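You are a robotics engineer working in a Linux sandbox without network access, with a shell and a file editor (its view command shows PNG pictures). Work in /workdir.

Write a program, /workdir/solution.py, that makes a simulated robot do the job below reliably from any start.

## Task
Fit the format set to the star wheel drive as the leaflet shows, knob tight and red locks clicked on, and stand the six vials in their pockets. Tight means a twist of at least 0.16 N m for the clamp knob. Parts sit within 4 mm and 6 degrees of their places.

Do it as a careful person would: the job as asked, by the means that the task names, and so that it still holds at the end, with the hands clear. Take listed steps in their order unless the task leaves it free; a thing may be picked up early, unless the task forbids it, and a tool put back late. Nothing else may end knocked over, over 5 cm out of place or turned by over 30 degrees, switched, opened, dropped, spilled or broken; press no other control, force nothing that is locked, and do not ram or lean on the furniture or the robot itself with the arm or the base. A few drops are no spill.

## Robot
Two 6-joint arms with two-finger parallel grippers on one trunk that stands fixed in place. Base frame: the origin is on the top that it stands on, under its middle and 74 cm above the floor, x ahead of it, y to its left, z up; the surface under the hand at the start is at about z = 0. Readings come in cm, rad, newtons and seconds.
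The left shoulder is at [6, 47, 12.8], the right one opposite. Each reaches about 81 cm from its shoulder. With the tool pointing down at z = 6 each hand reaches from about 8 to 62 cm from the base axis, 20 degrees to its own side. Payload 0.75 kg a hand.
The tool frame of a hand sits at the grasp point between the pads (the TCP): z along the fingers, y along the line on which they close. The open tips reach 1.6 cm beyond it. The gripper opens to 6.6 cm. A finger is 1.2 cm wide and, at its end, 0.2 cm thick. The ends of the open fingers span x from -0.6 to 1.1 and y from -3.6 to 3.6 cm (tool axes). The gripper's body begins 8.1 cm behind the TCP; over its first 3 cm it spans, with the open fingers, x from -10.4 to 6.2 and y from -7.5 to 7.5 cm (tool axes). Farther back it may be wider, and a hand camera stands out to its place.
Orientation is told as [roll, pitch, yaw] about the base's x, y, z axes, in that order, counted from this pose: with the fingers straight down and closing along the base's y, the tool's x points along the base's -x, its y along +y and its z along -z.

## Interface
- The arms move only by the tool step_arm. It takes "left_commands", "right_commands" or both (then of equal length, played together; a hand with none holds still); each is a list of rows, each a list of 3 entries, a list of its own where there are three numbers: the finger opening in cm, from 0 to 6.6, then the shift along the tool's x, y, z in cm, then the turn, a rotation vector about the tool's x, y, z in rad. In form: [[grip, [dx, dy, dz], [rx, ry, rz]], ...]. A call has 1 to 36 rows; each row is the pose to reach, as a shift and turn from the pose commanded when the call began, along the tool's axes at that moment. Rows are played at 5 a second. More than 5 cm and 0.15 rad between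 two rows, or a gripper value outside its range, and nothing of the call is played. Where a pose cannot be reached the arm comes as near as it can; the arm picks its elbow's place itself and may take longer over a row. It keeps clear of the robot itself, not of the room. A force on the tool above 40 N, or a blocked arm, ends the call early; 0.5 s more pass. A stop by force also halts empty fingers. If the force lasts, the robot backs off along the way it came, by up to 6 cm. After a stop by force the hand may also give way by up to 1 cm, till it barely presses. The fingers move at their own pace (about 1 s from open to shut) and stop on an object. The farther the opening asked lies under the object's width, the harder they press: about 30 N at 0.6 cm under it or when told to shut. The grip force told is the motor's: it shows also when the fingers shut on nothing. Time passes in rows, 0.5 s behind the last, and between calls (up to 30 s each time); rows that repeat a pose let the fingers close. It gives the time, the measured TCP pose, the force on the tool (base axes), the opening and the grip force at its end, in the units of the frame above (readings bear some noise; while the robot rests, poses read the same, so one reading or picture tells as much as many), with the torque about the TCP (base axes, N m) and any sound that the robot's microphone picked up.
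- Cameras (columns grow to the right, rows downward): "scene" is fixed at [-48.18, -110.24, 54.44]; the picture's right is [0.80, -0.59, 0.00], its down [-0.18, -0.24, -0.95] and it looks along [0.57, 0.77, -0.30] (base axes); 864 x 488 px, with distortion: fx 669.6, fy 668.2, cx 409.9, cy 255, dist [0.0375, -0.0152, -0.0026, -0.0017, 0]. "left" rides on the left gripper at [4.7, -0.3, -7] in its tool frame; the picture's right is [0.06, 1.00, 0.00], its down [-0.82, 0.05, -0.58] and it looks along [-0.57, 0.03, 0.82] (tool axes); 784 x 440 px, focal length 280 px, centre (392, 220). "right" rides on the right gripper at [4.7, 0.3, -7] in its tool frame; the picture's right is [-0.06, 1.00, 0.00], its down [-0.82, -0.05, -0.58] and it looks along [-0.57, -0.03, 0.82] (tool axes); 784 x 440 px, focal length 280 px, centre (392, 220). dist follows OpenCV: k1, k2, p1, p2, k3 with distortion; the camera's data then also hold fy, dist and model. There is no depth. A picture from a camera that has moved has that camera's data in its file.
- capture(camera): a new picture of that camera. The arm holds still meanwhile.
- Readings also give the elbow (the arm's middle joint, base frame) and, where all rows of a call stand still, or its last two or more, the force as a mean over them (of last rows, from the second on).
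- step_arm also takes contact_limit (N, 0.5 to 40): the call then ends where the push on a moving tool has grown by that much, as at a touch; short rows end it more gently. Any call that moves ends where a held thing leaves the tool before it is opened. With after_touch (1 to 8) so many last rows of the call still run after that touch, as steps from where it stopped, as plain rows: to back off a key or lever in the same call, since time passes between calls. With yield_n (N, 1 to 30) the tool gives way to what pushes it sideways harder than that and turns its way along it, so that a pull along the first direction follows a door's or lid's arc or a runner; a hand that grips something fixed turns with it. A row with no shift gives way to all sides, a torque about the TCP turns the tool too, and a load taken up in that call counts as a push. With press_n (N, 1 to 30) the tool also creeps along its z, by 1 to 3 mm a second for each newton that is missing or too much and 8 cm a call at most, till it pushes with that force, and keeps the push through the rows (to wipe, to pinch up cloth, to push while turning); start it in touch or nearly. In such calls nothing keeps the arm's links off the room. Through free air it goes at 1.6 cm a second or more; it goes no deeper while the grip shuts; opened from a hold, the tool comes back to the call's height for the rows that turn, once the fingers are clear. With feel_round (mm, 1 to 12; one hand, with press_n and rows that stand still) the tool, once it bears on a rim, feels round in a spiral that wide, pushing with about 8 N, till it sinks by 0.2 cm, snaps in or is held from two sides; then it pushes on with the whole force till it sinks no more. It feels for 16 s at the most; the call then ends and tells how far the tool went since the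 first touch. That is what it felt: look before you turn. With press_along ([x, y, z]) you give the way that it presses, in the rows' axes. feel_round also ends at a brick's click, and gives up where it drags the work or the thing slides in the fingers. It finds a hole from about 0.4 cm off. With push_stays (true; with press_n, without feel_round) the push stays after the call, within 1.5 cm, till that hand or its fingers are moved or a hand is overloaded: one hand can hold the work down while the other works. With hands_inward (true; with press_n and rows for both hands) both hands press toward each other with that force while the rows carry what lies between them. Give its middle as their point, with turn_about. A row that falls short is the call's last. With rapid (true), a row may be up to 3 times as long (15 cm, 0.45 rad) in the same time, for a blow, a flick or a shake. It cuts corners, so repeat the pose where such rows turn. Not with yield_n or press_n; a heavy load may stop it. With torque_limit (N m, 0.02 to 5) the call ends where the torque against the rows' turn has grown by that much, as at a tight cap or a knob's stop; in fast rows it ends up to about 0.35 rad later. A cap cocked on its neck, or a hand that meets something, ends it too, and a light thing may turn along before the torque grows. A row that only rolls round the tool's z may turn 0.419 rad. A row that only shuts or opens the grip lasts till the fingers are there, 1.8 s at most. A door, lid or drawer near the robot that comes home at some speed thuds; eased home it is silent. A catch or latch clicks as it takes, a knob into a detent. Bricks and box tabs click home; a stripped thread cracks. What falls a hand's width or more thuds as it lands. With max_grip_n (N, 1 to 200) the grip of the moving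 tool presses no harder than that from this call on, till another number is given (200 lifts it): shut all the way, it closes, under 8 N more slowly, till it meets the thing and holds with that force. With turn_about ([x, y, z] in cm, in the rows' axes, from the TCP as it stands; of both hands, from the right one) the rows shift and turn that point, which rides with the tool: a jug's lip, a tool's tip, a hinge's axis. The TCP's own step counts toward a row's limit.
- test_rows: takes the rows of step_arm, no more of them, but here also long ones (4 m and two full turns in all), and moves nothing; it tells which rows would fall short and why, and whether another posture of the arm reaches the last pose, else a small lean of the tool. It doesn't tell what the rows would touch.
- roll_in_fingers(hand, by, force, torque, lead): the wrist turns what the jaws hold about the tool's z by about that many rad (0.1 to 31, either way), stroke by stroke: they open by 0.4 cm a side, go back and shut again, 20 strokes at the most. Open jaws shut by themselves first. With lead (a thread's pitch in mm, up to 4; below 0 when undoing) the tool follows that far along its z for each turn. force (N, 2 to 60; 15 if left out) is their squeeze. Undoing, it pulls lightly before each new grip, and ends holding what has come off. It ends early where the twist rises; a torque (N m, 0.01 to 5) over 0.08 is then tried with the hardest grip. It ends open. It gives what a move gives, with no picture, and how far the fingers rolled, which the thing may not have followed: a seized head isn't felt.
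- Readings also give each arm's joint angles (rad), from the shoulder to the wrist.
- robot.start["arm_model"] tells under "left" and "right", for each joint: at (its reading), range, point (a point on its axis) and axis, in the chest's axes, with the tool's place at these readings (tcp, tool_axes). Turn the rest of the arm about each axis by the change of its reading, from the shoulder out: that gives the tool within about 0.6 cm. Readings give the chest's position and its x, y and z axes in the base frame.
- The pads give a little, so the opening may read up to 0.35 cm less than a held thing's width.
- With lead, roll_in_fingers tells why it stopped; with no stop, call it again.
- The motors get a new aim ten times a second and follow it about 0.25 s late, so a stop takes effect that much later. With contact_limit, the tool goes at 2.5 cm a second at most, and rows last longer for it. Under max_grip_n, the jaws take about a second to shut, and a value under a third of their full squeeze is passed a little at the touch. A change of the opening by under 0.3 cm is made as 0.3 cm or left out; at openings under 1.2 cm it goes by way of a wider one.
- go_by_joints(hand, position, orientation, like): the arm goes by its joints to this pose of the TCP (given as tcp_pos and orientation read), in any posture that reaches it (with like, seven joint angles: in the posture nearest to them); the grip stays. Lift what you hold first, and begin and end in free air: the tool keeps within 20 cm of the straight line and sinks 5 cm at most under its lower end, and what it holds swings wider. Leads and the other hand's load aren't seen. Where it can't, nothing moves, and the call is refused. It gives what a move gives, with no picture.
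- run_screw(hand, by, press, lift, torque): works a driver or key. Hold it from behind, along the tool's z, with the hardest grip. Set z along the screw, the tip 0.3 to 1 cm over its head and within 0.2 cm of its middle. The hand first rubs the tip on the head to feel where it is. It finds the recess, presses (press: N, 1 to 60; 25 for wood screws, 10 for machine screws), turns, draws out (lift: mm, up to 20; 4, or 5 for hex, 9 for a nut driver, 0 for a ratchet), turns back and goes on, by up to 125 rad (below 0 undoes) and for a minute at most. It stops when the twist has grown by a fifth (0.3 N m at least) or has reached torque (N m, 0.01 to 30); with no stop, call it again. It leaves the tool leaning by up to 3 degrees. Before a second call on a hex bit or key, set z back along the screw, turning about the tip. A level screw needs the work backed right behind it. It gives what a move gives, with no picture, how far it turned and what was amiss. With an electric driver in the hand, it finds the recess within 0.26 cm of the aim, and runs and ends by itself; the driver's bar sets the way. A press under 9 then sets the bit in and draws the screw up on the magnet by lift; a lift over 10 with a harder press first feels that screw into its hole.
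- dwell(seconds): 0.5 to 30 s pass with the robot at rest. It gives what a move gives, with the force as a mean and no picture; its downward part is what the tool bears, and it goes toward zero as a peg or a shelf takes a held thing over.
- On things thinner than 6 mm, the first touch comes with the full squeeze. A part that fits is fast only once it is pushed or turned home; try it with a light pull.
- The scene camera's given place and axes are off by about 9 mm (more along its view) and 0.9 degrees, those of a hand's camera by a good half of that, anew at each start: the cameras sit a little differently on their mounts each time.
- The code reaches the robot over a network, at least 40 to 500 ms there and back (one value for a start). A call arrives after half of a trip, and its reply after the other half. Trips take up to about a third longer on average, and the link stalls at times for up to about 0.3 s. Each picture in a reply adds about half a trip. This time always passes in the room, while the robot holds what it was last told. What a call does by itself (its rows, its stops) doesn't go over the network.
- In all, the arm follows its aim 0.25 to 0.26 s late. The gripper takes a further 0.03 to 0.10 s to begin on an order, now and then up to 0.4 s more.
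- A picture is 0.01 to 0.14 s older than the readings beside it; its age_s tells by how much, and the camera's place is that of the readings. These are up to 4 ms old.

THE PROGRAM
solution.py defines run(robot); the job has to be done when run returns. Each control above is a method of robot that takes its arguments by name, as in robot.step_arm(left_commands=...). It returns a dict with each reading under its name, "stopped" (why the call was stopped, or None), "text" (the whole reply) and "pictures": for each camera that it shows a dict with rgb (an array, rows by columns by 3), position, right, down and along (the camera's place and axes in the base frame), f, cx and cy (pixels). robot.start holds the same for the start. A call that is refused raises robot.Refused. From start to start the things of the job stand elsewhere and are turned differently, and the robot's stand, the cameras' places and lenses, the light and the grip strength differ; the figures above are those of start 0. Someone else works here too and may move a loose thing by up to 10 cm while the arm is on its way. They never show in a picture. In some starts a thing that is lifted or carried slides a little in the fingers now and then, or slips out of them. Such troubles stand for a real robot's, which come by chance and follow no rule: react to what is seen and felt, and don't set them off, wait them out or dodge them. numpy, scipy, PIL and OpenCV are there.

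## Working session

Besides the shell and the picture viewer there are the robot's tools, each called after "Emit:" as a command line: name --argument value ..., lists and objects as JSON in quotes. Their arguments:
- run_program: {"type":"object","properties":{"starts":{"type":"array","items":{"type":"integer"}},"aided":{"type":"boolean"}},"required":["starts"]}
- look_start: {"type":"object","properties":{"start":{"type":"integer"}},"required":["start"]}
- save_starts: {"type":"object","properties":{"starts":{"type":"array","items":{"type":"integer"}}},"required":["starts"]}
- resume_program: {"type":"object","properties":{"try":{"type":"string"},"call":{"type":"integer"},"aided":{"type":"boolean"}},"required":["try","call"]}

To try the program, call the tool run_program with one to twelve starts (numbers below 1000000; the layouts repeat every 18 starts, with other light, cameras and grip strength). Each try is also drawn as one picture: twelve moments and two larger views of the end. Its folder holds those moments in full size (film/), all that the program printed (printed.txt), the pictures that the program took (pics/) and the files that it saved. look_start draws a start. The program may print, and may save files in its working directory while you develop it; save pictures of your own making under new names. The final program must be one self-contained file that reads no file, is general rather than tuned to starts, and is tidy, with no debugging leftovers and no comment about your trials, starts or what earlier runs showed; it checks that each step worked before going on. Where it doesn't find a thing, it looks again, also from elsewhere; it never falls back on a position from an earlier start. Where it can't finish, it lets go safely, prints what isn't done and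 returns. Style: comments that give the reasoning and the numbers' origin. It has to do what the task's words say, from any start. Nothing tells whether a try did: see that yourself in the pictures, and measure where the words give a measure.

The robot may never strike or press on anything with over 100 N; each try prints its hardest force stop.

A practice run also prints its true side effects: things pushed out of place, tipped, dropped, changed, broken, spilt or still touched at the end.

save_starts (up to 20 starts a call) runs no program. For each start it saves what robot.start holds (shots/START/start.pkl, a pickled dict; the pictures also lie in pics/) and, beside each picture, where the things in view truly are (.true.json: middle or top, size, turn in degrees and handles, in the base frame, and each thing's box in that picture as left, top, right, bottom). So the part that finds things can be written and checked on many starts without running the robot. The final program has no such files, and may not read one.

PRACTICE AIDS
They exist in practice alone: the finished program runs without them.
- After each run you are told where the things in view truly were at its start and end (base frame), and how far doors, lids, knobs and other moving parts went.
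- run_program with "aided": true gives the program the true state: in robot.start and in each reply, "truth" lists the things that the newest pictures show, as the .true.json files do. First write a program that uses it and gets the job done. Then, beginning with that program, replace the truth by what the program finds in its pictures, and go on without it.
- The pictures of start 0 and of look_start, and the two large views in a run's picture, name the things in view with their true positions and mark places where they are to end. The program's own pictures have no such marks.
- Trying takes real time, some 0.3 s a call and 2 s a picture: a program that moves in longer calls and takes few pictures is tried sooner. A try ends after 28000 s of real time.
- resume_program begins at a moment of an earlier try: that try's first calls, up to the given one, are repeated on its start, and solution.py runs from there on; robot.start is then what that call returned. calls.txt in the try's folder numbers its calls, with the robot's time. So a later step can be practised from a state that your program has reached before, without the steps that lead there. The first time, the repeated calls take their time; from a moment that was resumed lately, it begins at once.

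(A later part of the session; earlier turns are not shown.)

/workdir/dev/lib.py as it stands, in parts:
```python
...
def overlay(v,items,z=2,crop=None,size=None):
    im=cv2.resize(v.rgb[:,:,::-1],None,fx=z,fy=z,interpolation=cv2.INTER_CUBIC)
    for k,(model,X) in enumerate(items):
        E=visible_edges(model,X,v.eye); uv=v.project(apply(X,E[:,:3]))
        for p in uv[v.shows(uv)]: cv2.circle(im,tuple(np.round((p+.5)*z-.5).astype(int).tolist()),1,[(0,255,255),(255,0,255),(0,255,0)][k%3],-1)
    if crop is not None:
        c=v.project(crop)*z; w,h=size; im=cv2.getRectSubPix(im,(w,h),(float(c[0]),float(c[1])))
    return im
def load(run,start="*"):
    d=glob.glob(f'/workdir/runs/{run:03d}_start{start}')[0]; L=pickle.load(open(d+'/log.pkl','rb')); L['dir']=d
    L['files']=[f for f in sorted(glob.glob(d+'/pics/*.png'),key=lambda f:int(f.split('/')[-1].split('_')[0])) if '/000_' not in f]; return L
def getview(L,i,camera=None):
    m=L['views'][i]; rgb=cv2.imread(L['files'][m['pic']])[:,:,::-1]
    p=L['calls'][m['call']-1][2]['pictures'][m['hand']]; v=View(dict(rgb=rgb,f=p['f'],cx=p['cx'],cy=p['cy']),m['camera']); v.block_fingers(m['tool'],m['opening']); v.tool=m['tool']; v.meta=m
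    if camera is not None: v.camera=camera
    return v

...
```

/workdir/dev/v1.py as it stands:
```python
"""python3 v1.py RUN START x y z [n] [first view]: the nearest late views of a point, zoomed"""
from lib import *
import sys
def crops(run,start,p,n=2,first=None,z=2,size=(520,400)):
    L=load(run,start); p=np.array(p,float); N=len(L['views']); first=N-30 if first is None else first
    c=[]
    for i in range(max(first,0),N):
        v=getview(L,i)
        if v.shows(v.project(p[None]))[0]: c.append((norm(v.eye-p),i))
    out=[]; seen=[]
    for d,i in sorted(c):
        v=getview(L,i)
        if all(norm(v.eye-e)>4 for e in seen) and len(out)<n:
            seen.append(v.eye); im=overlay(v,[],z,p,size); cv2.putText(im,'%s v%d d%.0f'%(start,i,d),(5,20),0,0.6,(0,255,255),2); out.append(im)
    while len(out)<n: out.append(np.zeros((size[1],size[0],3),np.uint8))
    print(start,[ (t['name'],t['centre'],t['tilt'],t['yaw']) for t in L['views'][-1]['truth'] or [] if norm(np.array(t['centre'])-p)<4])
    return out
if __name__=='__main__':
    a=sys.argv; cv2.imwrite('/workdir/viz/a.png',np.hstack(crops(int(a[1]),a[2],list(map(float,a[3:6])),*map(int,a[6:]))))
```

View /workdir/runs/025_start62/film.png

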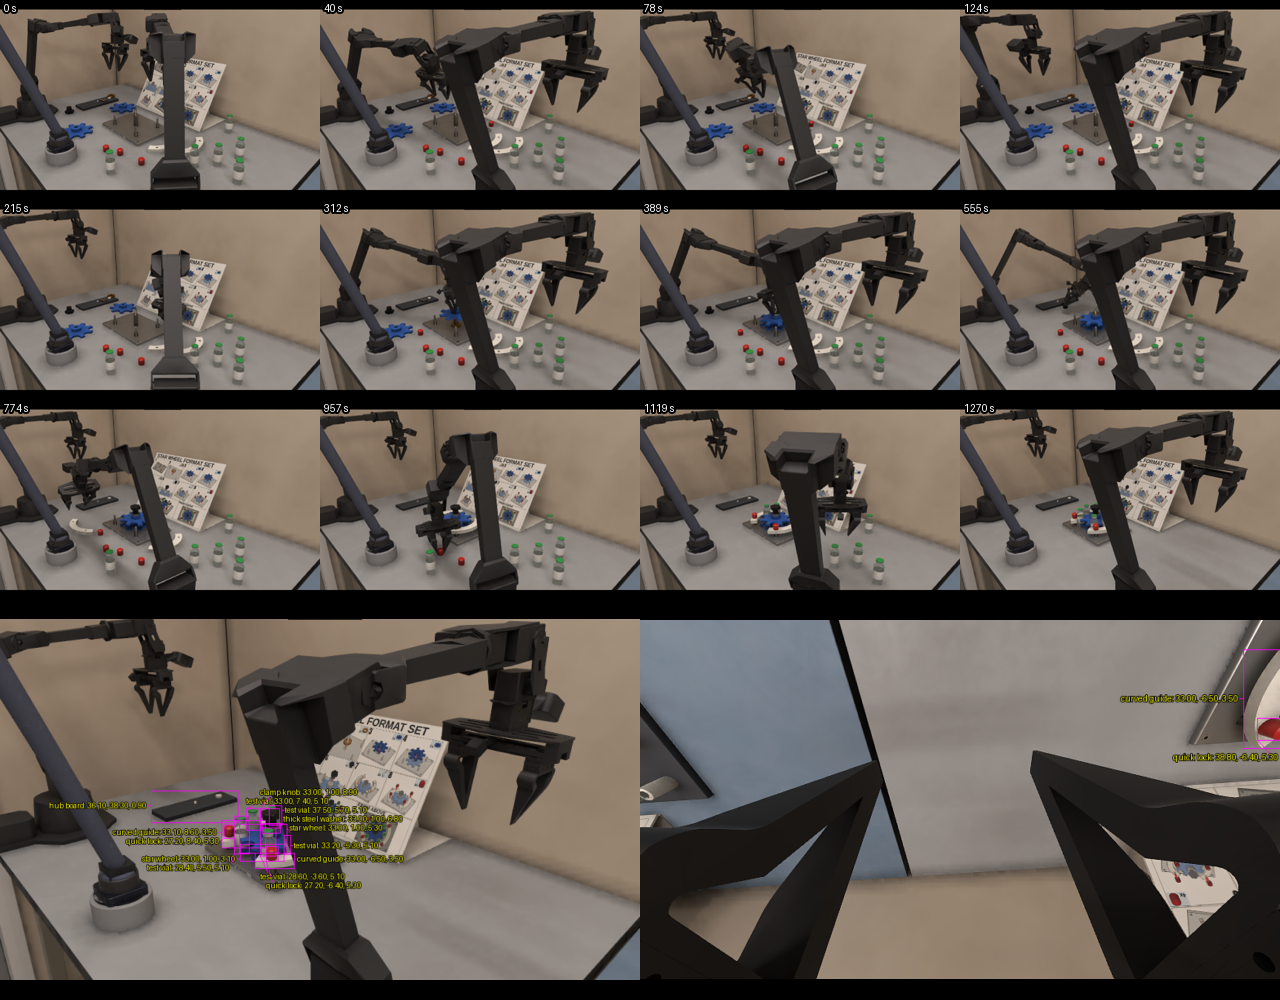

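```bash
cd /workdir && cat src/a_geom.py src/b_shape.py src/c_parts.py
```

```text
import contextlib
import copy
import functools
import itertools

import cv2
import numpy as np
from numpy import cos, pi, sin
from numpy.linalg import inv, norm

# ---------------------------------------------------------------- geometry
# Lengths are in cm, angles in rad; a pose is a 4 x 4 matrix in the base frame.

UP = np.array([0., 0., 1.])


def rot(vector):
    return cv2.Rodrigues(np.asarray(vector, float))[0]


def rotvec(R):
    """The rotation vector of R, exact also for the smallest turns."""
    v = np.array([R[2, 1] - R[1, 2], R[0, 2] - R[2, 0], R[1, 0] - R[0, 1]]) / 2
    s, c = norm(v), (np.trace(R) - 1) / 2
    if c < -0.9:
        return cv2.Rodrigues(np.ascontiguousarray(R))[0].ravel()
    return v if s < 1e-9 else v * np.arctan2(s, c) / s


def rx(a):
    return np.array([[1, 0, 0], [0, cos(a), -sin(a)], [0, sin(a), cos(a)]])


def ry(a):
    return np.array([[cos(a), 0, sin(a)], [0, 1, 0], [-sin(a), 0, cos(a)]])


def rz(a):
    return np.array([[cos(a), -sin(a), 0], [sin(a), cos(a), 0], [0, 0, 1]])


def pose(p=(0, 0, 0), R=None):
    T = np.eye(4)
    T[:3, 3] = p
    if R is not None:
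        T[:3, :3] = R
    return T


def apply(T, points):
    return np.asarray(points, float) @ T[:3, :3].T + T[:3, 3]


def nudge(T, step):
    """T shifted by step[:3] and turned about its own origin by step[3:], in base axes."""
    return pose(T[:3, 3] + step[:3], rot(step[3:]) @ T[:3, :3])


def gap(A, B):
    """The nudge that takes B to A."""
    return np.r_[A[:3, 3] - B[:3, 3], rotvec(A[:3, :3] @ B[:3, :3].T)]


def lifted(T, height):
    return pose(UP * height) @ T


def wrap(a, period=2 * pi):
    return (a + period / 2) % period - period / 2


def heading(v):
    return np.arctan2(v[1], v[0])


def lean_of(T):
    """The angle between a pose's z axis and straight up."""
    return np.arccos(np.clip(T[2, 2], -1, 1))


def tool_turn(yaw, tilt=0.0):
    """Tool axes with the camera looking toward yaw and the fingers raised that way by tilt."""
    return rz(yaw) @ ry(pi - tilt)


# ---------------------------------------------------------------- shapes

def circle(radius, centre=(0, 0), n=32):
    a = np.arange(n) * 2 * pi / n
    return np.c_[cos(a), sin(a)] * radius + centre


def rectangle(half_x, half_y):
    return np.array([[1, 1], [-1, 1], [-1, -1], [1, -1]]) * [half_x, half_y]


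def polar(radius, angles):
    return np.c_[cos(angles), sin(angles)] * radius


class Prism:
    """An outline (anticlockwise) with holes, drawn out from z0 to z1. Every model is a list of these."""

    def __init__(self, outline, z0, z1, holes=(), pitch=0.3, edges='top bottom sides'):
        self.z0, self.z1, self.pitch, self.edges = z0, z1, pitch, edges
        self.loops = [np.asarray(outline, float)] + [np.asarray(h, float)[::-1] for h in holes]
        self.a = np.vstack(self.loops)
        self.d = np.vstack([np.roll(loop, -1, 0) - loop for loop in self.loops])
        self.rims = [self._spread(loop) for loop in self.loops]

    def _spread(self, loop):
        """Points at even steps along a loop, with its direction there."""
        d = np.roll(loop, -1, 0) - loop
        length = norm(d, axis=1)
        ends = np.cumsum(length)
        n = max(10, int(ends[-1] / self.pitch))
        s = (np.arange(n) + 0.5) * ends[-1] / n
        k = np.searchsorted(ends, s)
        along = d[k] / length[k, None]
        return loop[k] + along * (s - ends[k] + length[k])[:, None], along

    def lines(self, eye):
        """Rows of (point, direction) on the edges that face the eye."""
        found = []
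        for number, (p, along) in enumerate(self.rims):
            to_eye = eye[:2] - p
            facing = along[:, 1] * to_eye[:, 0] - along[:, 0] * to_eye[:, 1] > 0
            for name, z, open_face in (('top', self.z1, eye[2] > self.z1), ('bottom', self.z0, eye[2] < self.z0)):
                if name in self.edges and (open_face or number == 0):
                    k = facing | open_face
                    found.append(np.c_[p[k], np.full(k.sum(), z), along[k], np.zeros(k.sum())])
        if 'sides' in self.edges:
            corners = self.loops[0]
            d = self.d[:len(corners)] / norm(self.d[:len(corners)], axis=1)[:, None]
            to_eye = eye[:2] - corners
            facing = d[:, 1] * to_eye[:, 0] - d[:, 0] * to_eye[:, 1] > 0
            before = np.roll(facing, 1)
            sharp = (d * np.roll(d, 1, 0)).sum(1) < 0.7
            n = max(1, int((self.z1 - self.z0) / min(self.pitch, 0.4)))
            for z in self.z0 + (np.arange(n) + 0.5) / n * (self.z1 - self.z0):
                p = corners[(facing != before) | (facing & sharp)]
                found.append(np.c_[p, np.tile([z, 0, 0, 1], (len(p), 1))])
        return np.vstack(found) if found else np.zeros((0, 6))

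    def hides(self, points, eye):
        """Which points the eye can't see for this prism: the ray crosses a wall, or is inside at half height."""
        ray = eye - points
        ray /= norm(ray, axis=1)[:, None]
        rise = np.where(abs(ray[:, 2]) < 1e-6, 1e-6, ray[:, 2])
        span = np.sort([(self.z0 + 0.02 - points[:, 2]) / rise, (self.z1 - 0.02 - points[:, 2]) / rise], axis=0)
        # The first 0.25 cm of a ray are left out, so that an edge doesn't hide behind its own wall.
        near, far = np.maximum(span[0], 0.25)[:, None], span[1][:, None]
        to = self.a - points[:, None, :2]
        cross = ray[:, :1] * self.d[:, 1] - ray[:, 1:2] * self.d[:, 0] + 1e-12
        t = (to[..., 0] * self.d[:, 1] - to[..., 1] * self.d[:, 0]) / cross
        s = (to[..., 0] * ray[:, 1:2] - to[..., 1] * ray[:, :1]) / cross
        hit = (s >= 0) & (s < 1)
        through_wall = (hit & (t > near) & (t < far)).any(1)
        inside = (hit & (t > (near + far) / 2)).sum(1) % 2 == 1
        return (far[:, 0] > near[:, 0]) & (through_wall | inside)

    def beside(self, points):
        """How far points lie outside the outline, seen from above; below 0 inside."""
        n = len(self.loops[0])
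        to, d = points[:, None, :2] - self.a[:n], self.d[:n]
        t = np.clip((to * d).sum(2) / (d * d).sum(1), 0, 1)
        s = to[..., 1] / (d[:, 1] + 1e-12)
        inside = ((s >= 0) & (s < 1) & (s * d[:, 0] > to[..., 0])).sum(1) % 2
        return norm(to - t[..., None] * d, axis=2).min(1) * (1 - 2 * inside)

    def distance(self, points):
        """How far points lie outside the solid; below 0 inside."""
        out = np.array([self.beside(points), np.maximum(self.z0 - points[:, 2], points[:, 2] - self.z1)])
        return norm(np.maximum(out, 0), axis=0) + np.minimum(out.max(0), 0)

    def skin(self):
        """Points along its two rims."""
        p = self.rims[0][0]
        p = p[::len(p) // 24 + 1]
        return np.vstack([np.c_[p, np.full(len(p), z)] for z in (self.z0, self.z1)])


class Cylinder(Prism):
    def __init__(self, radius, z0, z1, centre=(0, 0), **options):
        super().__init__(circle(radius, centre, 48 if radius > 1 else 24), z0, z1, **options)
        self.radius, self.centre = radius, centre

    def beside(self, points):
        return norm(points[:, :2] - self.centre, axis=1) - self.radius


class Wires:
    """Straight edges that hide nothing, given as (from, to, number of points)."""

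    def __init__(self, lines):
        rows = []
        for a, b, n in lines:
            a, b = np.asarray(a, float), np.asarray(b, float)
            rows += [np.r_[a + (b - a) * t, (b - a) / norm(b - a)] for t in np.linspace(0.08, 0.92, n)]
        self.rows = np.array(rows)

    def lines(self, eye):
        return self.rows

    def hides(self, points, eye):
        return np.zeros(len(points), bool)


def visible_edges(model, X, eye, screens=()):
    """The edges of the model at X that the eye sees, in the model's frame. Screens are (model, pose) in the way."""
    local = apply(inv(X), eye)
    edges = np.vstack([prism.lines(local) for prism in model])
    for other, Y in [(model, X), *screens]:
        for prism in other:
            edges = edges[~prism.hides(apply(inv(Y) @ X, edges[:, :3]), apply(inv(Y), eye))]
    return edges


# ---------------------------------------------------------------- the parts
# Sizes were measured from close pictures, to about 0.1 mm. The drive's frame has its origin on the
# table under the shaft, and its y toward a guide.

PLATE_TOP = 1.2
SHAFT_TOP, STUD_TOP = 6.3, 8.5         # the shaft's last 0.4 cm are a chamfer
KNOB_START, KNOB_HOME = 8.0, 7.25      # where the knob's thread takes, and where it meets the washer
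KNOB_PITCH = 0.125
POST_SHOULDER, POST_TOP = 2.78, 5.38
POSTS = rectangle(5.78, 7.4)
PLATE = ([Prism(rectangle(9.09, 12.36), 0, PLATE_TOP, pitch=1.2, edges='top'),
          Prism(rectangle(0.697, 0.697), PLATE_TOP, SHAFT_TOP - 0.4, pitch=0.45),
          Cylinder(0.386, SHAFT_TOP, STUD_TOP, edges='top sides')]
         + [Cylinder(0.797, PLATE_TOP, POST_SHOULDER, c, pitch=0.45) for c in POSTS]
         + [Cylinder(0.392, POST_SHOULDER, POST_TOP, c, edges='top sides') for c in POSTS]
         + [Cylinder(0.2, PLATE_TOP, PLATE_TOP + 0.04, c, edges='top') for c in rectangle(8.03, 11.34)])
POCKET_CIRCLE, GUIDE_CIRCLE = 6.41, 9.39


def star(outer=6.81, pocket=1.65):
    """A wheel's outline: eight round pockets in a disc, the first one on the x axis."""
    mouth = np.arccos((outer ** 2 + POCKET_CIRCLE ** 2 - pocket ** 2) / (2 * outer * POCKET_CIRCLE))
    lip = np.arccos((outer ** 2 - POCKET_CIRCLE ** 2 - pocket ** 2) / (2 * POCKET_CIRCLE * pocket))
    one = np.vstack([polar(pocket, np.linspace(-lip, lip - 2 * pi, 13)) + [POCKET_CIRCLE, 0],
                     polar(outer, np.linspace(mouth, pi / 4 - mouth, 4)[1:-1])])
    return np.vstack([one @ rz(k * pi / 4)[:2, :2].T for k in range(8)])


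def band(n):
    """A guide's outline, with the origin in the middle of the band and x away from the wheel."""
    angles = np.linspace(-0.978, 0.978, n)
    return np.vstack([polar(10.71, angles), polar(8.07, angles[::-1])]) - [GUIDE_CIRCLE, 0]


def lobes():
    angles = np.arange(72) * 2 * pi / 72
    return polar((1.98 + 0.17 * cos(6 * angles))[:, None], angles)


def dots(radius, z, n, first=0.0):
    return np.c_[polar(radius, first + np.arange(n) * 2 * pi / n), np.full(n, z)]


class Kind:
    """A kind of part. Its frame has the origin under its middle, and z up as it is fitted.

    model gives its edges and solid its bulk; it looks the same after a turn by period (0: after any turn).
    The points in marks show its colour: ranges of brightness, red to green and blue to green, each against
    the table's grey, and for white parts of brightness against the surroundings. leans are the angles of its axis at which it may lie besides upright.
    The fingers take it where it is width wide, at the height hold, which lies depth behind their tips;
    they come from one of the directions in grips.
    """

    def __init__(self, name, count, model, marks, colour, leans=(), period=0.0, solid=None,
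                 width=0, hold=0, depth=0, grips=range(0, 360, 15)):
        self.name, self.count, self.model, self.solid = name, count, model, solid or model
        self.marks, self.colour, self.leans, self.period = marks, np.array(colour), leans, period
        self.width, self.hold, self.depth, self.grips = width, hold, depth, np.radians(grips)
        self.skin = np.vstack([prism.skin() for prism in self.solid])
        self.height, self.radius = self.skin[:, 2].max(), norm(self.skin[:, :2], axis=1).max()

    def lowest(self, X):
        points = apply(X, self.skin)
        return points[points[:, 2].argmin()]


GREY = [(0.85, 1.25), (0.72, 1.2)]
PROPPED = (0.3, 0.5)     # a flat part with one edge on the plate or the board

RING = Kind('bronze ring', 1, [Cylinder(2.2, 0, 0.8, holes=[circle(1.03)], pitch=0.25)],
            dots(1.6, 0.7, 8), [(0.2, 2), (1.2, 1.9), (0, 0.72)], leans=PROPPED,
            width=4.4, hold=0.47, depth=0.35)
WASHER = Kind('washer', 1, [Cylinder(1.89, 0, 0.8, holes=[circle(0.43)], pitch=0.2)],
              dots(1.15, 0.7, 6), [(0.3, 3), *GREY], leans=PROPPED,
              width=3.8, hold=0.47, depth=0.35)
WHEEL = Kind('star wheel', 2,
             [Prism(star(), 0, 0.79, pitch=0.5), Cylinder(2.05, 0.79, 2.2, holes=[rectangle(0.72, 0.72)])],
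             np.vstack([dots(1.5, 2.1, 4), dots(5.8, 0.7, 8, pi / 8)]), [(0.2, 2), (0, 0.85), (1.3, 9)], period=pi / 2,
             width=4.1, hold=1.55, depth=0.55)
GUIDE = Kind('guide', 2,
             [Prism(band(33), 0, 1.4, [circle(0.41, (7.4 - GUIDE_CIRCLE, y), 16) for y in (-5.78, 5.78)])],
             np.c_[polar(GUIDE_CIRCLE, np.array([0, -0.85, 0.85, -0.5, 0.5, -0.25, 0.25])) - [GUIDE_CIRCLE, 0], [1.4] * 7],
             [(0.7, 3), *GREY, (1.1, 99)], period=2 * pi,
             width=2.64, hold=0.8, depth=0.55, grips=(45, 65, 90, 115, 135, 225, 245, 270, 295, 315))
# On its side the knob rests on two lobes, alone or with the edge of its boss, which gives 68 degrees.
KNOB = Kind('knob', 1, [Prism(lobes(), 1.95, 3.15, pitch=0.25), Cylinder(1.11, 0, 1.95, holes=[circle(0.39)], pitch=0.25)],
            np.vstack([[0, 0, 2.5], [0, 0, 0.6], dots(1.5, 2.5, 6)]), [(0, 0.8), *GREY], leans=(1.19, pi / 2, pi), period=pi / 3,
            width=4.0, hold=2.5, depth=0.55, grips=range(0, 360, 30))
# A lock can come to rest on the 45 degree chamfer of its top.
LOCK = Kind('lock', 4,
            [Cylinder(1.095, 0, 1.85, holes=[circle(0.41)], pitch=0.2), Cylinder(0.81, 1.85, 2.2, pitch=0.2, edges='top')],
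            np.vstack([[0, 0, 1.2], dots(0.6, 1.2, 4)]), [(0.15, 2), (1.7, 99), (0.65, 1.5)], leans=(pi / 2, 3 * pi / 4, pi),
            width=2.2, hold=1.1, depth=0.7)
# Of a vial only the cap and the label have clear edges; the rest is glass.
VIAL = Kind('vial', 6, [Cylinder(1.09, 7.5, 7.8, pitch=0.2), Cylinder(1.52, 2.0, 4.66)],
            np.vstack([[0, 0, 7.7], dots(0.7, 7.7, 4)]), [(0.25, 2), (0, 0.78), (0, 0.82)], leans=(pi / 2,),
            solid=[Cylinder(1.5, 0, 6.5), Cylinder(1.1, 6.5, 7.8)], width=3.0, hold=5.1, depth=0.7)
KINDS = [WHEEL, GUIDE, RING, LOCK, VIAL, KNOB, WASHER]     # those that are hardest to mistake come first

# What else stands on the table: the leaflet, an A3 card that leans back 25 degrees on a stand (its
# frame lies at the middle of its foot), and a black board.
LEAFLET_TOP = 29.7 * np.array([sin(0.44), 0, cos(0.44)])
LEAFLET = [Wires([([0, -21, 0.2], [0, 21, 0.2], 40)] + [([0, y, 0.2], LEAFLET_TOP + [0, y, 0], 25) for y in (-21, 21)])]
LEAFLET_BULK = [Prism([[0, 0], [20, 0], [14, 27.5], [12.6, 27.5]], -21, 21)]   # drawn from the side
BOARD = Kind('board', 1, [Prism(rectangle(11, 4), 0, 1.2, pitch=0.8), Cylinder(0.95, 1.2, 1.75, (7.5, 0)), Cylinder(0.38, 1.2, 1.75)],
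             np.c_[np.vstack([[[-3, 0], [3, 0]], rectangle(10, 3), rectangle(5, 3)]), [1.2] * 10], [(0, 0.7), *GREY], period=2 * pi)

# The corners of a finger's outline as its own camera sees it, in tool axes, with y counted from the pad.
FINGER_OUTLINE = np.array([[1.58, 1.81, -2.2], [0.83, 0.17, 1.6], [0.83, -0.03, 1.63], [-0.18, 0.0, 1.62],
                           [-1.86, 0.46, -3.0]])
FINGER_TIP = 1.62


def finger_model(opening):
    lines = []
    for side in (-1, 1):
        knuckle, tip_outer, tip_near, tip_far, root = (FINGER_OUTLINE + [0, opening / 2, 0]) * [1, side, 1]
        lines += [(tip_outer, knuckle, 20), (tip_near, tip_far, 8), (tip_far, root, 20)]
    return [Wires(lines)]


@functools.cache
def hand_points(opening):
    """Points on the hand in tool axes, each with the room that it needs. The body is as the task gives it."""
    rows = []
    for z in (FINGER_TIP, 1.0, 0.3, -0.5, -1.3, -2.2, -3.3, -4.5, -6):
        back = FINGER_TIP - z
        for x in np.linspace(-0.2 - 0.36 * back, 0.85 + 0.2 * back, 3):
            for y in (0, min(0.2 + 0.43 * back, 3)):
                rows += [[x, side * (opening / 2 + y), z, 0.06 * back] for side in (-1, 1)]
    for x in np.linspace(-10.4, 6.2, 8):
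        for y in np.linspace(-1, 1, 7) * (7.5 if abs(x) < 4 else 3):
            rows += [[x, y, z, 0.7] for z in (-8.1, -11.1, -14)]
    rows += [[0, 0, z, 6] for z in (-17, -20)]
    return np.array(rows)
```

```bash
cd /workdir && cat src/d_vision.py src/e_arm.py
```

```text
# ---------------------------------------------------------------- pictures

class View:
    """A hand camera's picture with the camera's corrected pose."""

    def __init__(self, picture, camera):
        self.rgb = np.ascontiguousarray(picture['rgb'])
        self.f, self.centre = picture['f'], np.array([picture['cx'], picture['cy']])
        self.camera = camera
        self.blocked = np.zeros(self.rgb.shape[:2], bool)

    @property
    def eye(self):
        return self.camera[:3, 3]

    @property
    @functools.lru_cache(4)
    def smooth(self):
        return cv2.GaussianBlur(self.rgb.astype(np.float32), (0, 0), 0.6)

    def block_fingers(self, tool, opening):
        """Marks the pixels that the hand's own fingers cover: they fill the lower corners."""
        mask = np.zeros(self.blocked.shape, np.uint8)
        for side in (-1, 1):
            corners = self.project(apply(tool, (FINGER_OUTLINE + [0, opening / 2, 0]) * [1, side, 1]))
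            knuckle, tip_outer, tip_near, tip_far, root = corners
            down = tip_far + (root - tip_far) * 8
            outline = [knuckle + [side * 2000, -20], knuckle + [0, -12], knuckle, tip_outer, tip_near, tip_far,
                       down, down + [side * 2000, 0]]
            cv2.fillPoly(mask, [np.round(outline).astype(np.int32)], 1)
        self.blocked = cv2.dilate(mask, np.ones((7, 7), np.uint8)) > 0

    def project(self, points):
        q = (np.asarray(points, float) - self.eye) @ self.camera[:3, :3]
        return q[..., :2] / np.maximum(q[..., 2:], 0.01) * self.f + self.centre

    def rays(self, pixels):
        xy = (np.asarray(pixels, float) - self.centre) / self.f
        return np.concatenate([xy, np.ones(xy.shape[:-1] + (1,))], -1) @ self.camera[:3, :3].T

    def on_plane(self, pixels, z):
        d = self.rays(pixels)
        return self.eye + d * (z - self.eye[2]) / np.minimum(d[..., 2:], -1e-3)

    def shows(self, pixels):
        """Which pixels lie in the picture and off the fingers."""
        u, v = np.moveaxis(np.round(np.clip(pixels, -9, 9999)).astype(int), -1, 0)
        rows, columns = self.blocked.shape
        inside = (u > 2) & (u < columns - 3) & (v > 2) & (v < rows - 3)
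        return inside & ~self.blocked[np.clip(v, 0, rows - 1), np.clip(u, 0, columns - 1)]

    def trace(self, X, edges):
        """Where the edges of a model at X lie in the picture, and their normals there."""
        points = apply(X, edges[..., :3])
        pixels = self.project(points)
        along = self.project(points + 0.01 * edges[..., 3:] @ X[:3, :3].T) - pixels
        along /= norm(along, axis=-1)[..., None] + 1e-12
        return pixels, along[..., ::-1] * [-1, 1]

    def sample(self, pixels):
        pixels = pixels.astype(np.float32)
        return cv2.remap(self.smooth, pixels[..., 0], pixels[..., 1], cv2.INTER_LINEAR,
                         borderMode=cv2.BORDER_REPLICATE)

    def find_edges(self, pixels, normals, spread):
        """How far along each normal the likeliest colour step lies, and its weight from 0 to 1."""
        s = np.arange(-2 * spread - 2.5, 2 * spread + 2.6, 0.5)
        line = pixels[:, None] + s[:, None] * normals[:, None]
        side = (normals[:, ::-1] * [-1, 1])[:, None]
        left, middle, right = (self.sample(line + k * side) for k in (-1, 0, 1))
        mean = (left + middle + right) / 3
        step = norm(mean[:, 4:] - mean[:, :-4], axis=2) / 2
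        # A step that runs along the normal instead of across it belongs to another edge.
        step = np.maximum(step - 0.5 * norm(right - left, axis=2)[:, 2:-2] / 2, 0)
        a, b, c, s = step[:, :-2], step[:, 1:-1], step[:, 2:], s[3:-3]
        score = np.where((b >= a) & (b > c), b / (b + 8) * np.exp(-0.5 * (s / spread) ** 2), 0)
        i, j = np.arange(len(pixels)), score.argmax(1)
        a, b, c = a[i, j], b[i, j], c[i, j]
        shift = s[j] + 0.5 * np.clip(0.5 * (a - c) / (a - 2 * b + c - 1e-9), -1, 1)
        # The cameras' grain makes steps of up to about 3 grey levels a pixel.
        return shift, np.where(score[i, j] > 0, b ** 2 / (b ** 2 + 16), 0)

    def coloured(self, ranges):
        """Which pixels have a colour in these ranges (see Kind), or lie next to one that has."""
        r, g, b = np.moveaxis((self.smooth + 1) / self.arm.grey, 2, 0)
        # The surroundings are the median over a third of the picture's height, with the fingers made grey.
        coarse = np.where(self.blocked, self.arm.grey[1], self.smooth[..., 1])[::8, ::8].astype(np.uint8)
        around = cv2.resize(cv2.medianBlur(coarse, 19), g.shape[::-1]) + 1.0
        values = np.dstack([(r + g + b) / 3, r / g, b / g, self.smooth[..., 1] / around])[..., :len(ranges)]
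        mask = ((values > ranges[:, 0]) & (values < ranges[:, 1])).all(2) & ~self.blocked
        return cv2.dilate(mask.astype(np.uint8), np.ones((3, 3), np.uint8)) > 0

    def indices(self, pixels):
        """Rows and columns for these pixels, and which of them show; the others get row and column 0."""
        seen = self.shows(pixels)
        u, v = np.moveaxis(np.round(pixels * seen[..., None]).astype(int), -1, 0)
        return (v, u), seen

    @functools.lru_cache(2)
    def edge_maps(self, slack):
        """For 8 normal directions: the strength of the best such edge within slack pixels, from 0 to 1."""
        image = cv2.GaussianBlur(self.smooth, (0, 0), 0.8)
        gx, gy = cv2.Sobel(image, -1, 1, 0) / 8, cv2.Sobel(image, -1, 0, 1) / 8
        kernel = cv2.getStructuringElement(cv2.MORPH_ELLIPSE, (2 * slack + 1,) * 2)
        maps = []
        for a in np.arange(8) * pi / 8:
            across = norm(gx * np.float32(cos(a)) + gy * np.float32(sin(a)), axis=2)
            along = norm(gy * np.float32(cos(a)) - gx * np.float32(sin(a)), axis=2)
            step = np.maximum(across - 2 * along, 0) * ~self.blocked
            maps.append(cv2.dilate((step ** 2 / (step ** 2 + 16)).astype(np.float32), kernel))
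        return np.array(maps)


class Fit:
    """A model's pose X fitted to the edges in some views.

    sigma is how far the guess may be off (3 shifts, 3 turns, along axes). quality is the share of the
    model's edge points that found an edge within a pixel, and info the pictures' own certainty.
    """

    def __init__(self, views, model, guess, sigma, screens=(), spreads=(4, 3, 2, 1.5, 1), start=None, axes=np.eye(3)):
        self.X = guess if start is None else start
        axes = np.kron(np.eye(2), axes)
        prior = axes @ np.diag(1 / np.asarray(sigma, float) ** 2) @ axes.T
        self.quality, self.count, self.info = 0.0, 0, np.zeros((6, 6))
        for k, spread in enumerate(spreads):
            if k in (0, len(spreads) - 2):
                edges = [visible_edges(model, self.X, view.eye, screens) for view in views]
            parts = [self._measure(view, e, spread) for view, e in zip(views, edges)]
            J, shift, weight = (np.concatenate(column) for column in zip(*parts))
            if len(shift) < 10:
                self.quality = 0.0
                return
            step = np.zeros(6)
            for _ in range(5):
                miss = shift - J @ step
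                # Neighbouring points err together, so each counts as if it were 1 px off.
                w = weight / (1 + (miss / (0.6 * spread)) ** 2)
                self.info = J.T @ (J * w[:, None])
                step = np.linalg.solve(self.info + prior, J.T @ (w * shift) + prior @ gap(guess, self.X))
            self.X = nudge(self.X, step)
            self.count = len(shift)
            self.quality = float(np.mean(weight * np.exp(-0.5 * ((shift - J @ step) / 0.7) ** 2)))

    def _measure(self, view, edges, spread):
        pixels, normals = view.trace(self.X, edges)
        k = view.shows(pixels)
        if not k.any():
            return np.zeros((0, 6)), np.zeros(0), np.zeros(0)
        pixels, normals, arms = pixels[k], normals[k], edges[k, :3] @ self.X[:3, :3].T
        depth = (arms + self.X[:3, 3] - view.eye) @ view.camera[:3, 2]
        pull = np.c_[normals * view.f, -(normals * (pixels - view.centre)).sum(1)] / depth[:, None]
        pull = pull @ view.camera[:3, :3].T
        return (np.c_[pull, np.cross(arms, pull)], *view.find_edges(pixels, normals, spread))


def edge_scores(view, edges, poses, slack):
    """For each of many poses: the share of a model's edge points that meet an edge in the picture."""
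    maps, scores = view.edge_maps(slack), []
    for batch in np.array_split(poses, len(poses) // 500 + 1):
        turned = batch[:, :3, :3].transpose(0, 2, 1)
        world = np.concatenate([edges[:, :3] @ turned + batch[:, None, :3, 3], edges[:, 3:] @ turned], 2)
        pixels, normals = view.trace(np.eye(4), world)
        index, seen = view.indices(pixels)
        way = np.round(np.arctan2(normals[..., 1], normals[..., 0]) / (pi / 8)).astype(int) % 8
        # A hidden point counts a little, about as much as one that meets an edge by chance.
        scores.append(np.where(seen, maps[(way, *index)], 0.3).mean(1))
    return np.concatenate(scores)


def best_places(view, model, poses, slack, keep):
    """Those of many poses at which the model meets most edges. The poses must show it from about the same side."""
    poses = np.array(poses)
    scores = edge_scores(view, visible_edges(model, poses[len(poses) // 2], view.eye), poses, slack)
    return poses[np.argsort(-scores)[:keep]]


# ---------------------------------------------------------------- the arms

OPEN = 6.6
JOINTS = [0, 1, 3, 4, 5, 6]   # the third of the seven readings is a joint that these arms don't have
STIFFNESS = np.array([27, 165, 141, 6.5, 23, 6.5])     # of the joints in N m a rad, as the arm gives way to a push


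class Trouble(Exception):
    """A step didn't work; it may be tried again."""


class Arm:
    """One arm. Its joints are counted alike for both arms: waist, shoulder, elbow, roll, pitch, roll.

    The motors' readings are off by a constant angle in each joint, and the camera sits a little off on
    its mount. Calibration finds both; every pose that goes in or out here is a true one.
    """

    def __init__(self, robot, name):
        self.robot, self.name = robot, name
        self.side = 1 if name == 'left' else -1
        model, chest = robot.start['arm_model'][name], np.array(robot.start['chest position'])
        shoulder, elbow, wrist = np.array(model['point'])[[1, 3, 5]]
        self.shoulder = shoulder + chest
        self.upper, self.fore, self.hand = norm(elbow - shoulder), norm(wrist - elbow), norm(model['tcp'] - wrist)
        self.crank = np.arccos((elbow - shoulder)[2] / self.upper) - model['at'][1]
        self.limits = np.array(model['range'])[JOINTS]
        s = self.side
        axes = np.array([[0.06 * s, -0.818, -0.573], [0.998, 0.049 * s, 0.035 * s], [0, -0.574, 0.819]])
        self.given_mount = pose([4.7, -0.3 * s, -7], rot(rotvec(axes)))
        self.errors = np.zeros(17)     # 6 joint offsets, the camera's nudge on its mount, the base's shift and lean
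        self.biases = []               # of the TCP readings against the poses that come with the pictures
        self.grey = None               # the table's colour in this arm's camera
        self.grip = OPEN
        self.load = self.hold = self.width = None      # the thing in the fingers, its pose in tool axes, its width
        self.barred = []               # poses at which the robot wouldn't let it go, for its own body
        self.heard = ''                # the sounds since this was last emptied
        self.read(robot.start)
        self.lag = np.zeros(6)         # how far each joint's command leads its reading

    # -- kinematics

    def forward(self, q):
        base = rz(q[0])
        R = base @ ry(q[1] + q[2])
        wrist = self.shoulder + base @ ry(q[1] + self.crank) @ UP * self.upper + R[:, 2] * self.fore
        R = R @ rz(q[3]) @ ry(q[4]) @ rz(q[5])
        return pose(wrist + R[:, 2] * self.hand, R)

    def inverse(self, T):
        """The joints for a pose, elbow up and wrist unflipped; too far a pose gets the stretched arm."""
        w = T[:3, 3] - T[:3, 2] * self.hand - self.shoulder
        a, b = self.upper, self.fore
        d = np.clip(norm(w), 5, a + b - 0.01)
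        upper = np.arctan2(norm(w[:2]), w[2]) - np.arccos((a * a + d * d - b * b) / (2 * a * d))
        q = [heading(w), upper - self.crank, np.arccos((d * d - a * a - b * b) / (2 * a * b)) + self.crank]
        R = (rz(q[0]) @ ry(q[1] + q[2])).T @ T[:3, :3]
        return np.r_[q, np.arctan2(R[1, 2], R[0, 2]), np.arccos(np.clip(R[2, 2], -1, 1)), np.arctan2(R[2, 1], -R[2, 0])]

    def base(self, errors):
        return pose(self.shoulder + errors[12:15], rot([*errors[15:], 0])) @ pose(-self.shoulder)

    def tool_at(self, q, errors=None):
        errors = self.errors if errors is None else errors
        return self.base(errors) @ self.forward(q + errors[:6])

    def mount(self, errors=None):
        return nudge(self.given_mount, (self.errors if errors is None else errors)[6:12])

    def joints_for(self, T):
        return self.inverse(inv(self.base(self.errors)) @ T) - self.errors[:6]

    def stretch(self, T):
        """The wrist's distance from the shoulder; the arm is straight at 60.6."""
        return norm(T[:3, 3] - T[:3, 2] * self.hand - self.shoulder)

    def reaches(self, T, stretch=57.5):
        """Near full stretch the joints' friction reads as 30 N and more, and the hand can't be guided."""
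        if self.stretch(T) > stretch:
            return False
        q = self.joints_for(T)
        return bool((q > self.limits[:, 0] + 0.1).all() and (q < self.limits[:, 1] - 0.1).all()
                    and q[4] > 0.3 and abs(q[3]) < 1.6 and self.elbow_is_clear(q))

    def elbow_is_clear(self, q, slack=0.0):
        """A folded arm leans back. On the left a wall stands beside the table, so there the block at the
        top of the upper arm (10 cm wide, 5 deep) stays within 13 cm of the shoulder."""
        corners = np.array([[-2.5, 5, 32.5], [-2.5, -5, 32.5]]) @ (rz(q[0]) @ ry(q[1])).T
        return self.side < 0 or corners[:, 1].max() < 13 + slack

    @property
    def tool(self):
        return self.tool_at(self.q)

    @property
    def held(self):
        """The pose of the thing in the fingers."""
        return self.tool @ self.hold

    @property
    def grips(self):
        """Whether the fingers stand as wide as the thing: the pads give by up to 0.35 cm."""
        return -0.65 < self.opening - self.width < 0.5

    # -- readings

    def read(self, reply):
        roll, pitch, yaw = reply[self.name + '_orientation']
        self.reading = pose(reply[self.name + '_tcp_pos'], rz(yaw) @ ry(pitch) @ rx(roll) @ ry(pi))
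        bias = np.median(self.biases, 0) if self.biases else np.zeros(6)
        self.q = self.inverse(nudge(self.reading, bias))
        self.opening = reply[self.name + '_opening']
        self.twist = float(np.dot(reply[self.name + '_ft_torque'], -self.reading[:3, 2]))     # against a clockwise roll
        self.heard += reply.get('heard') or ''

    def look(self):
        picture = self.robot.capture(camera=self.name)['pictures'][self.name]
        axes = np.array([picture['right'], picture['down'], picture['along']]).T
        read = pose(picture['position'], rot(rotvec(axes))) @ inv(self.given_mount)
        self.biases.append(gap(read, self.reading))
        view = View(picture, None)
        view.arm, view.q, view.opening = self, self.inverse(read), self.opening
        return self.place(view)

    def place(self, view):
        """Gives one of this arm's views its pose, by what is known of the errors now."""
        view.tool = self.tool_at(view.q)
        view.camera = view.tool @ self.mount()
        view.block_fingers(view.tool, view.opening)
        return view

    # -- motion

    def play_band(self, q):
        """How far each joint's command must lead for it to move down and up: its friction, as measured.

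        The shoulder's grows with the reach, as it then carries more.
        """
        reach = self.upper * sin(q[1] + self.crank) + self.fore * sin(q[1] + q[2])
        shoulder = (-0.012 - 0.0007 * max(reach - 28, -8), 0.014 - 0.0002 * (reach - 28))
        return np.array([[-0.003, shoulder[0], -0.009, -0.003, -0.004, -0.004],
                         [0.003, shoulder[1], 0.007, 0.003, 0.004, 0.004]])

    def leads(self, path):
        """The commands that make the joints follow a path, and the last one's lead."""
        turned_at, lag, commands = self.q, self.lag, []
        for q in path:
            low, high = self.play_band(q)
            moved = q - turned_at
            wanted = np.where(moved > 0.001, high, np.where(moved < -0.001, low, lag))
            lag = lag + np.clip(wanted - lag, -0.02, 0.02) if len(commands) < len(path) - 1 else wanted
            turned_at = np.where(abs(moved) > 0.001, q, turned_at)
            commands.append(q + lag)
        return commands, lag

    def play(self, rows, command, **options):
        try:
            reply = self.robot.step_arm(**{self.name + '_commands': rows}, **options)
        except self.robot.Refused as refusal:
            raise Trouble(f'a move was refused ({refusal})') from refusal
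        self.read(reply)
        # After a stop, or a row that falls short, the robot commands the pose that it has come to.
        self.lag = np.zeros(6) if reply['stopped'] or 'out of reach' in reply['text'] else command - self.q
        return reply

    def rows(self, commands):
        """The rows that lead to these commanded joints, counted from the present command."""
        back = inv(self.forward(self.q + self.lag))
        steps = [back @ self.forward(q) for q in commands]
        return [[float(self.grip), T[:3, 3].tolist(), rotvec(T[:3, :3]).tolist()] for T in steps]

    def send(self, commands):
        return self.play(self.rows(commands), commands[-1])

    def is_barred(self, poses):
        """Whether the robot would stop short of one of these poses, to keep clear of its own body."""
        rows = self.rows([self.joints_for(T) for T in poses])
        return "robot's body" in self.robot.test_rows(**{self.name + '_commands': rows})['text']

    def follow(self, path):
        """Goes through free air along these joints, one set a row, with the friction allowed for."""
        while len(path):
            # A call has 36 rows at most, and a row's rotation vector can't pass half a turn.
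            turns = [norm(gap(self.forward(q), self.reading)[3:]) for q in path[:35]]
            n = next((k for k, turn in enumerate(turns) if turn > 2.8), len(turns))
            part, path, begin = path[:n], path[n:], self.q
            commands, lag = self.leads(part)
            reply = self.send(commands if len(path) else commands + commands[-1:])
            if reply['stopped'] or norm(gap(self.forward(self.q), self.forward(part[-1]))[:3]) > 3:
                raise Trouble(f'the {self.name} arm was held up ({reply["stopped"]})')
            # A joint that has moved stands at the edge of its band, wherever the command was thought to be.
            slid = (abs(self.q - begin) > 0.006) & ((self.q - begin) * lag > 0)
            self.lag = np.where(slid, lag, self.eased())

    def rows_between(self, at, length, turn, speed):
        """Joints along at(0..1), eased in and out, at no more than speed cm and 0.12 rad a row."""
        n = int(1.2 * max(length / speed, turn / 0.12)) + 1
        t = np.arange(1, n + 1) / n
        return [at(s) for s in t - 0.2 * sin(2 * pi * t) / (2 * pi)]

    def line(self, begin, goal, speed=2.5):
        """The joints on the straight way between two poses."""
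        step = gap(goal, begin)
        return self.rows_between(lambda s: self.joints_for(nudge(begin, step * s)),
                                 norm(step[:3]), norm(step[3:]), speed)

    def move(self, goal, speed=2.5):
        self.follow(self.line(self.tool, goal, speed))

    def swing(self, begin, end):
        """The joints on the way between two sets, never lower than the straight line between their ends."""
        heights = [self.tool_at(q)[2, 3] for q in (begin, end)]

        def at(s):
            q = begin + (end - begin) * s
            T = self.tool_at(q)
            return self.joints_for(lifted(T, max(0, heights[0] + (heights[1] - heights[0]) * s - T[2, 3])))

        way = [self.tool_at(at(s)) for s in np.linspace(0, 1, 13)]
        steps = np.array([gap(a, b) for a, b in zip(way, way[1:])])
        return self.rows_between(at, 12 * norm(steps[:, :3], axis=1).max(), 12 * norm(steps[:, 3:], axis=1).max(), 3.4)

        self.relax()
        self.grip = opening
        return self.send([self.q + self.lag])

    def sink(self, goal, speed):
        """Goes straight toward a pose that may lie beyond a touch. Each cm beyond it presses with about 5 N."""
        return self.send(self.leads(self.line(self.tool, goal, speed))[0])

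    def eased(self):
        """The commands' lead without any push."""
        return np.clip(self.lag, *self.play_band(self.q))

    def glide(self, command, rest=0):
        """Brings the command there in steps of 0.03 rad at most, and keeps it for rest rows more."""
        now = self.q + self.lag
        return self.send([*np.linspace(now, command, int(abs(command - now).max() / 0.03) + 3)[1:]] + [command] * rest)

    def relax(self):
        """Takes every push off, so that the hand neither jumps nor creeps when the fingers move."""
        return self.glide(self.q + self.play_band(self.q).mean(0))

    def bearing_down(self, goal, force):
        """The command that keeps the load right over goal, at its present height, and presses it down with force N.

        A command that just lies lower would also push it outward, by a third as much: the joints give way unevenly.
        """
        q = self.joints_for(lifted(goal, self.held[2, 3] - goal[2, 3]) @ inv(self.hold))
        heights = np.array([(self.tool_at(q + step) @ self.hold)[2, 3] for step in np.eye(7, 6) * 1e-3])
        levers = (heights[:6] - heights[6]) / 1e-3 / 100
        return q + self.eased() - force * levers / STIFFNESS

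    def rub(self, goal, reach, rows, twist):
        """Scans a patch reach cm to every side of goal under a push of 4 N: the waist sweeps, the wrist shakes.

        The shoulder and the elbow stick and then jump, so they are left out. The commands go 1.6 times as
        far, as the soft joints follow only in part.
        """
        k = np.arange(1, rows + 1)
        steps = np.zeros((rows, 6))
        steps[:, 0] = 1.6 * reach / norm((self.tool[:3, 3] - self.shoulder)[:2]) * sin(2 * pi * k / rows)
        steps[:, 4] = (1.6 * reach / self.hand + 0.004) * np.array([0, 1, 1, 0, -1, -1])[k % 6]
        steps[:, 5] = twist * sin(2 * pi * k / 9)
        return self.send(self.bearing_down(goal, 4) + steps)

    def roll(self, angle, pace, **options):
        """Turns the last joint alone, by pace rad a row. Above 0 is clockwise, seen along the fingers."""
        turns = np.linspace(0, angle, int(abs(angle) / pace) + 2)[1:]
        rows = [[float(self.grip), [0, 0, 0], [0, 0, turn]] for turn in turns.tolist()]
        return self.play(rows, self.q + self.lag + np.eye(6)[5] * angle, **options)
```

```bash
cd /workdir/dev && python3 - <<'E'
from v1 import *
a=crops(25,'62',[33,1,6],n=1,first=None,z=3,size=(600,480))
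L=load(25,'62'); N=len(L['views'])
ims=[]
for st,p in (('62',[33,1,6]),('70',[38,-4,6])):
    L=load(25,st); N=len(L['views'])
    v=getview(L,N-1); ims.append(overlay(v,[],3,np.array(p,float),(600,480)))
    print(st,[(t['name'],t['centre']) for t in L['views'][-1]['truth'] if 'vial' in t['name']])
cv2.imwrite('/workdir/viz/a.png',np.hstack(ims))
E
```

```text
62 [('thick steel washer', [33.0, 1.0, 6.8], 0, -51.0), ('star wheel', [33.0, 1.0, 5.3], 0, -89.0), ('star wheel', [33.0, 1.0, 3.1], 0, -89.0), ('clamp knob', [33.0, 1.0, 8.9], 0, -53.0)]
62 [('test vial', [28.4, 5.5, 5.1]), ('test vial', [37.6, -3.4, 5.1]), ('test vial', [33.0, 7.4, 5.1]), ('test vial', [33.2, -5.3, 5.1]), ('test vial', [28.6, -3.6, 5.1]), ('test vial', [37.5, 5.7, 5.1])]
70 [('test vial', [33.4, -8.6, 5.1]), ('test vial', [38.1, -10.4, 5.1]), ('test vial', [42.6, 0.6, 5.1]), ('test vial', [37.9, 2.4, 5.1]), ('test vial', [42.8, -8.4, 5.1]), ('test vial', [33.4, 0.6, 5.1])]
```

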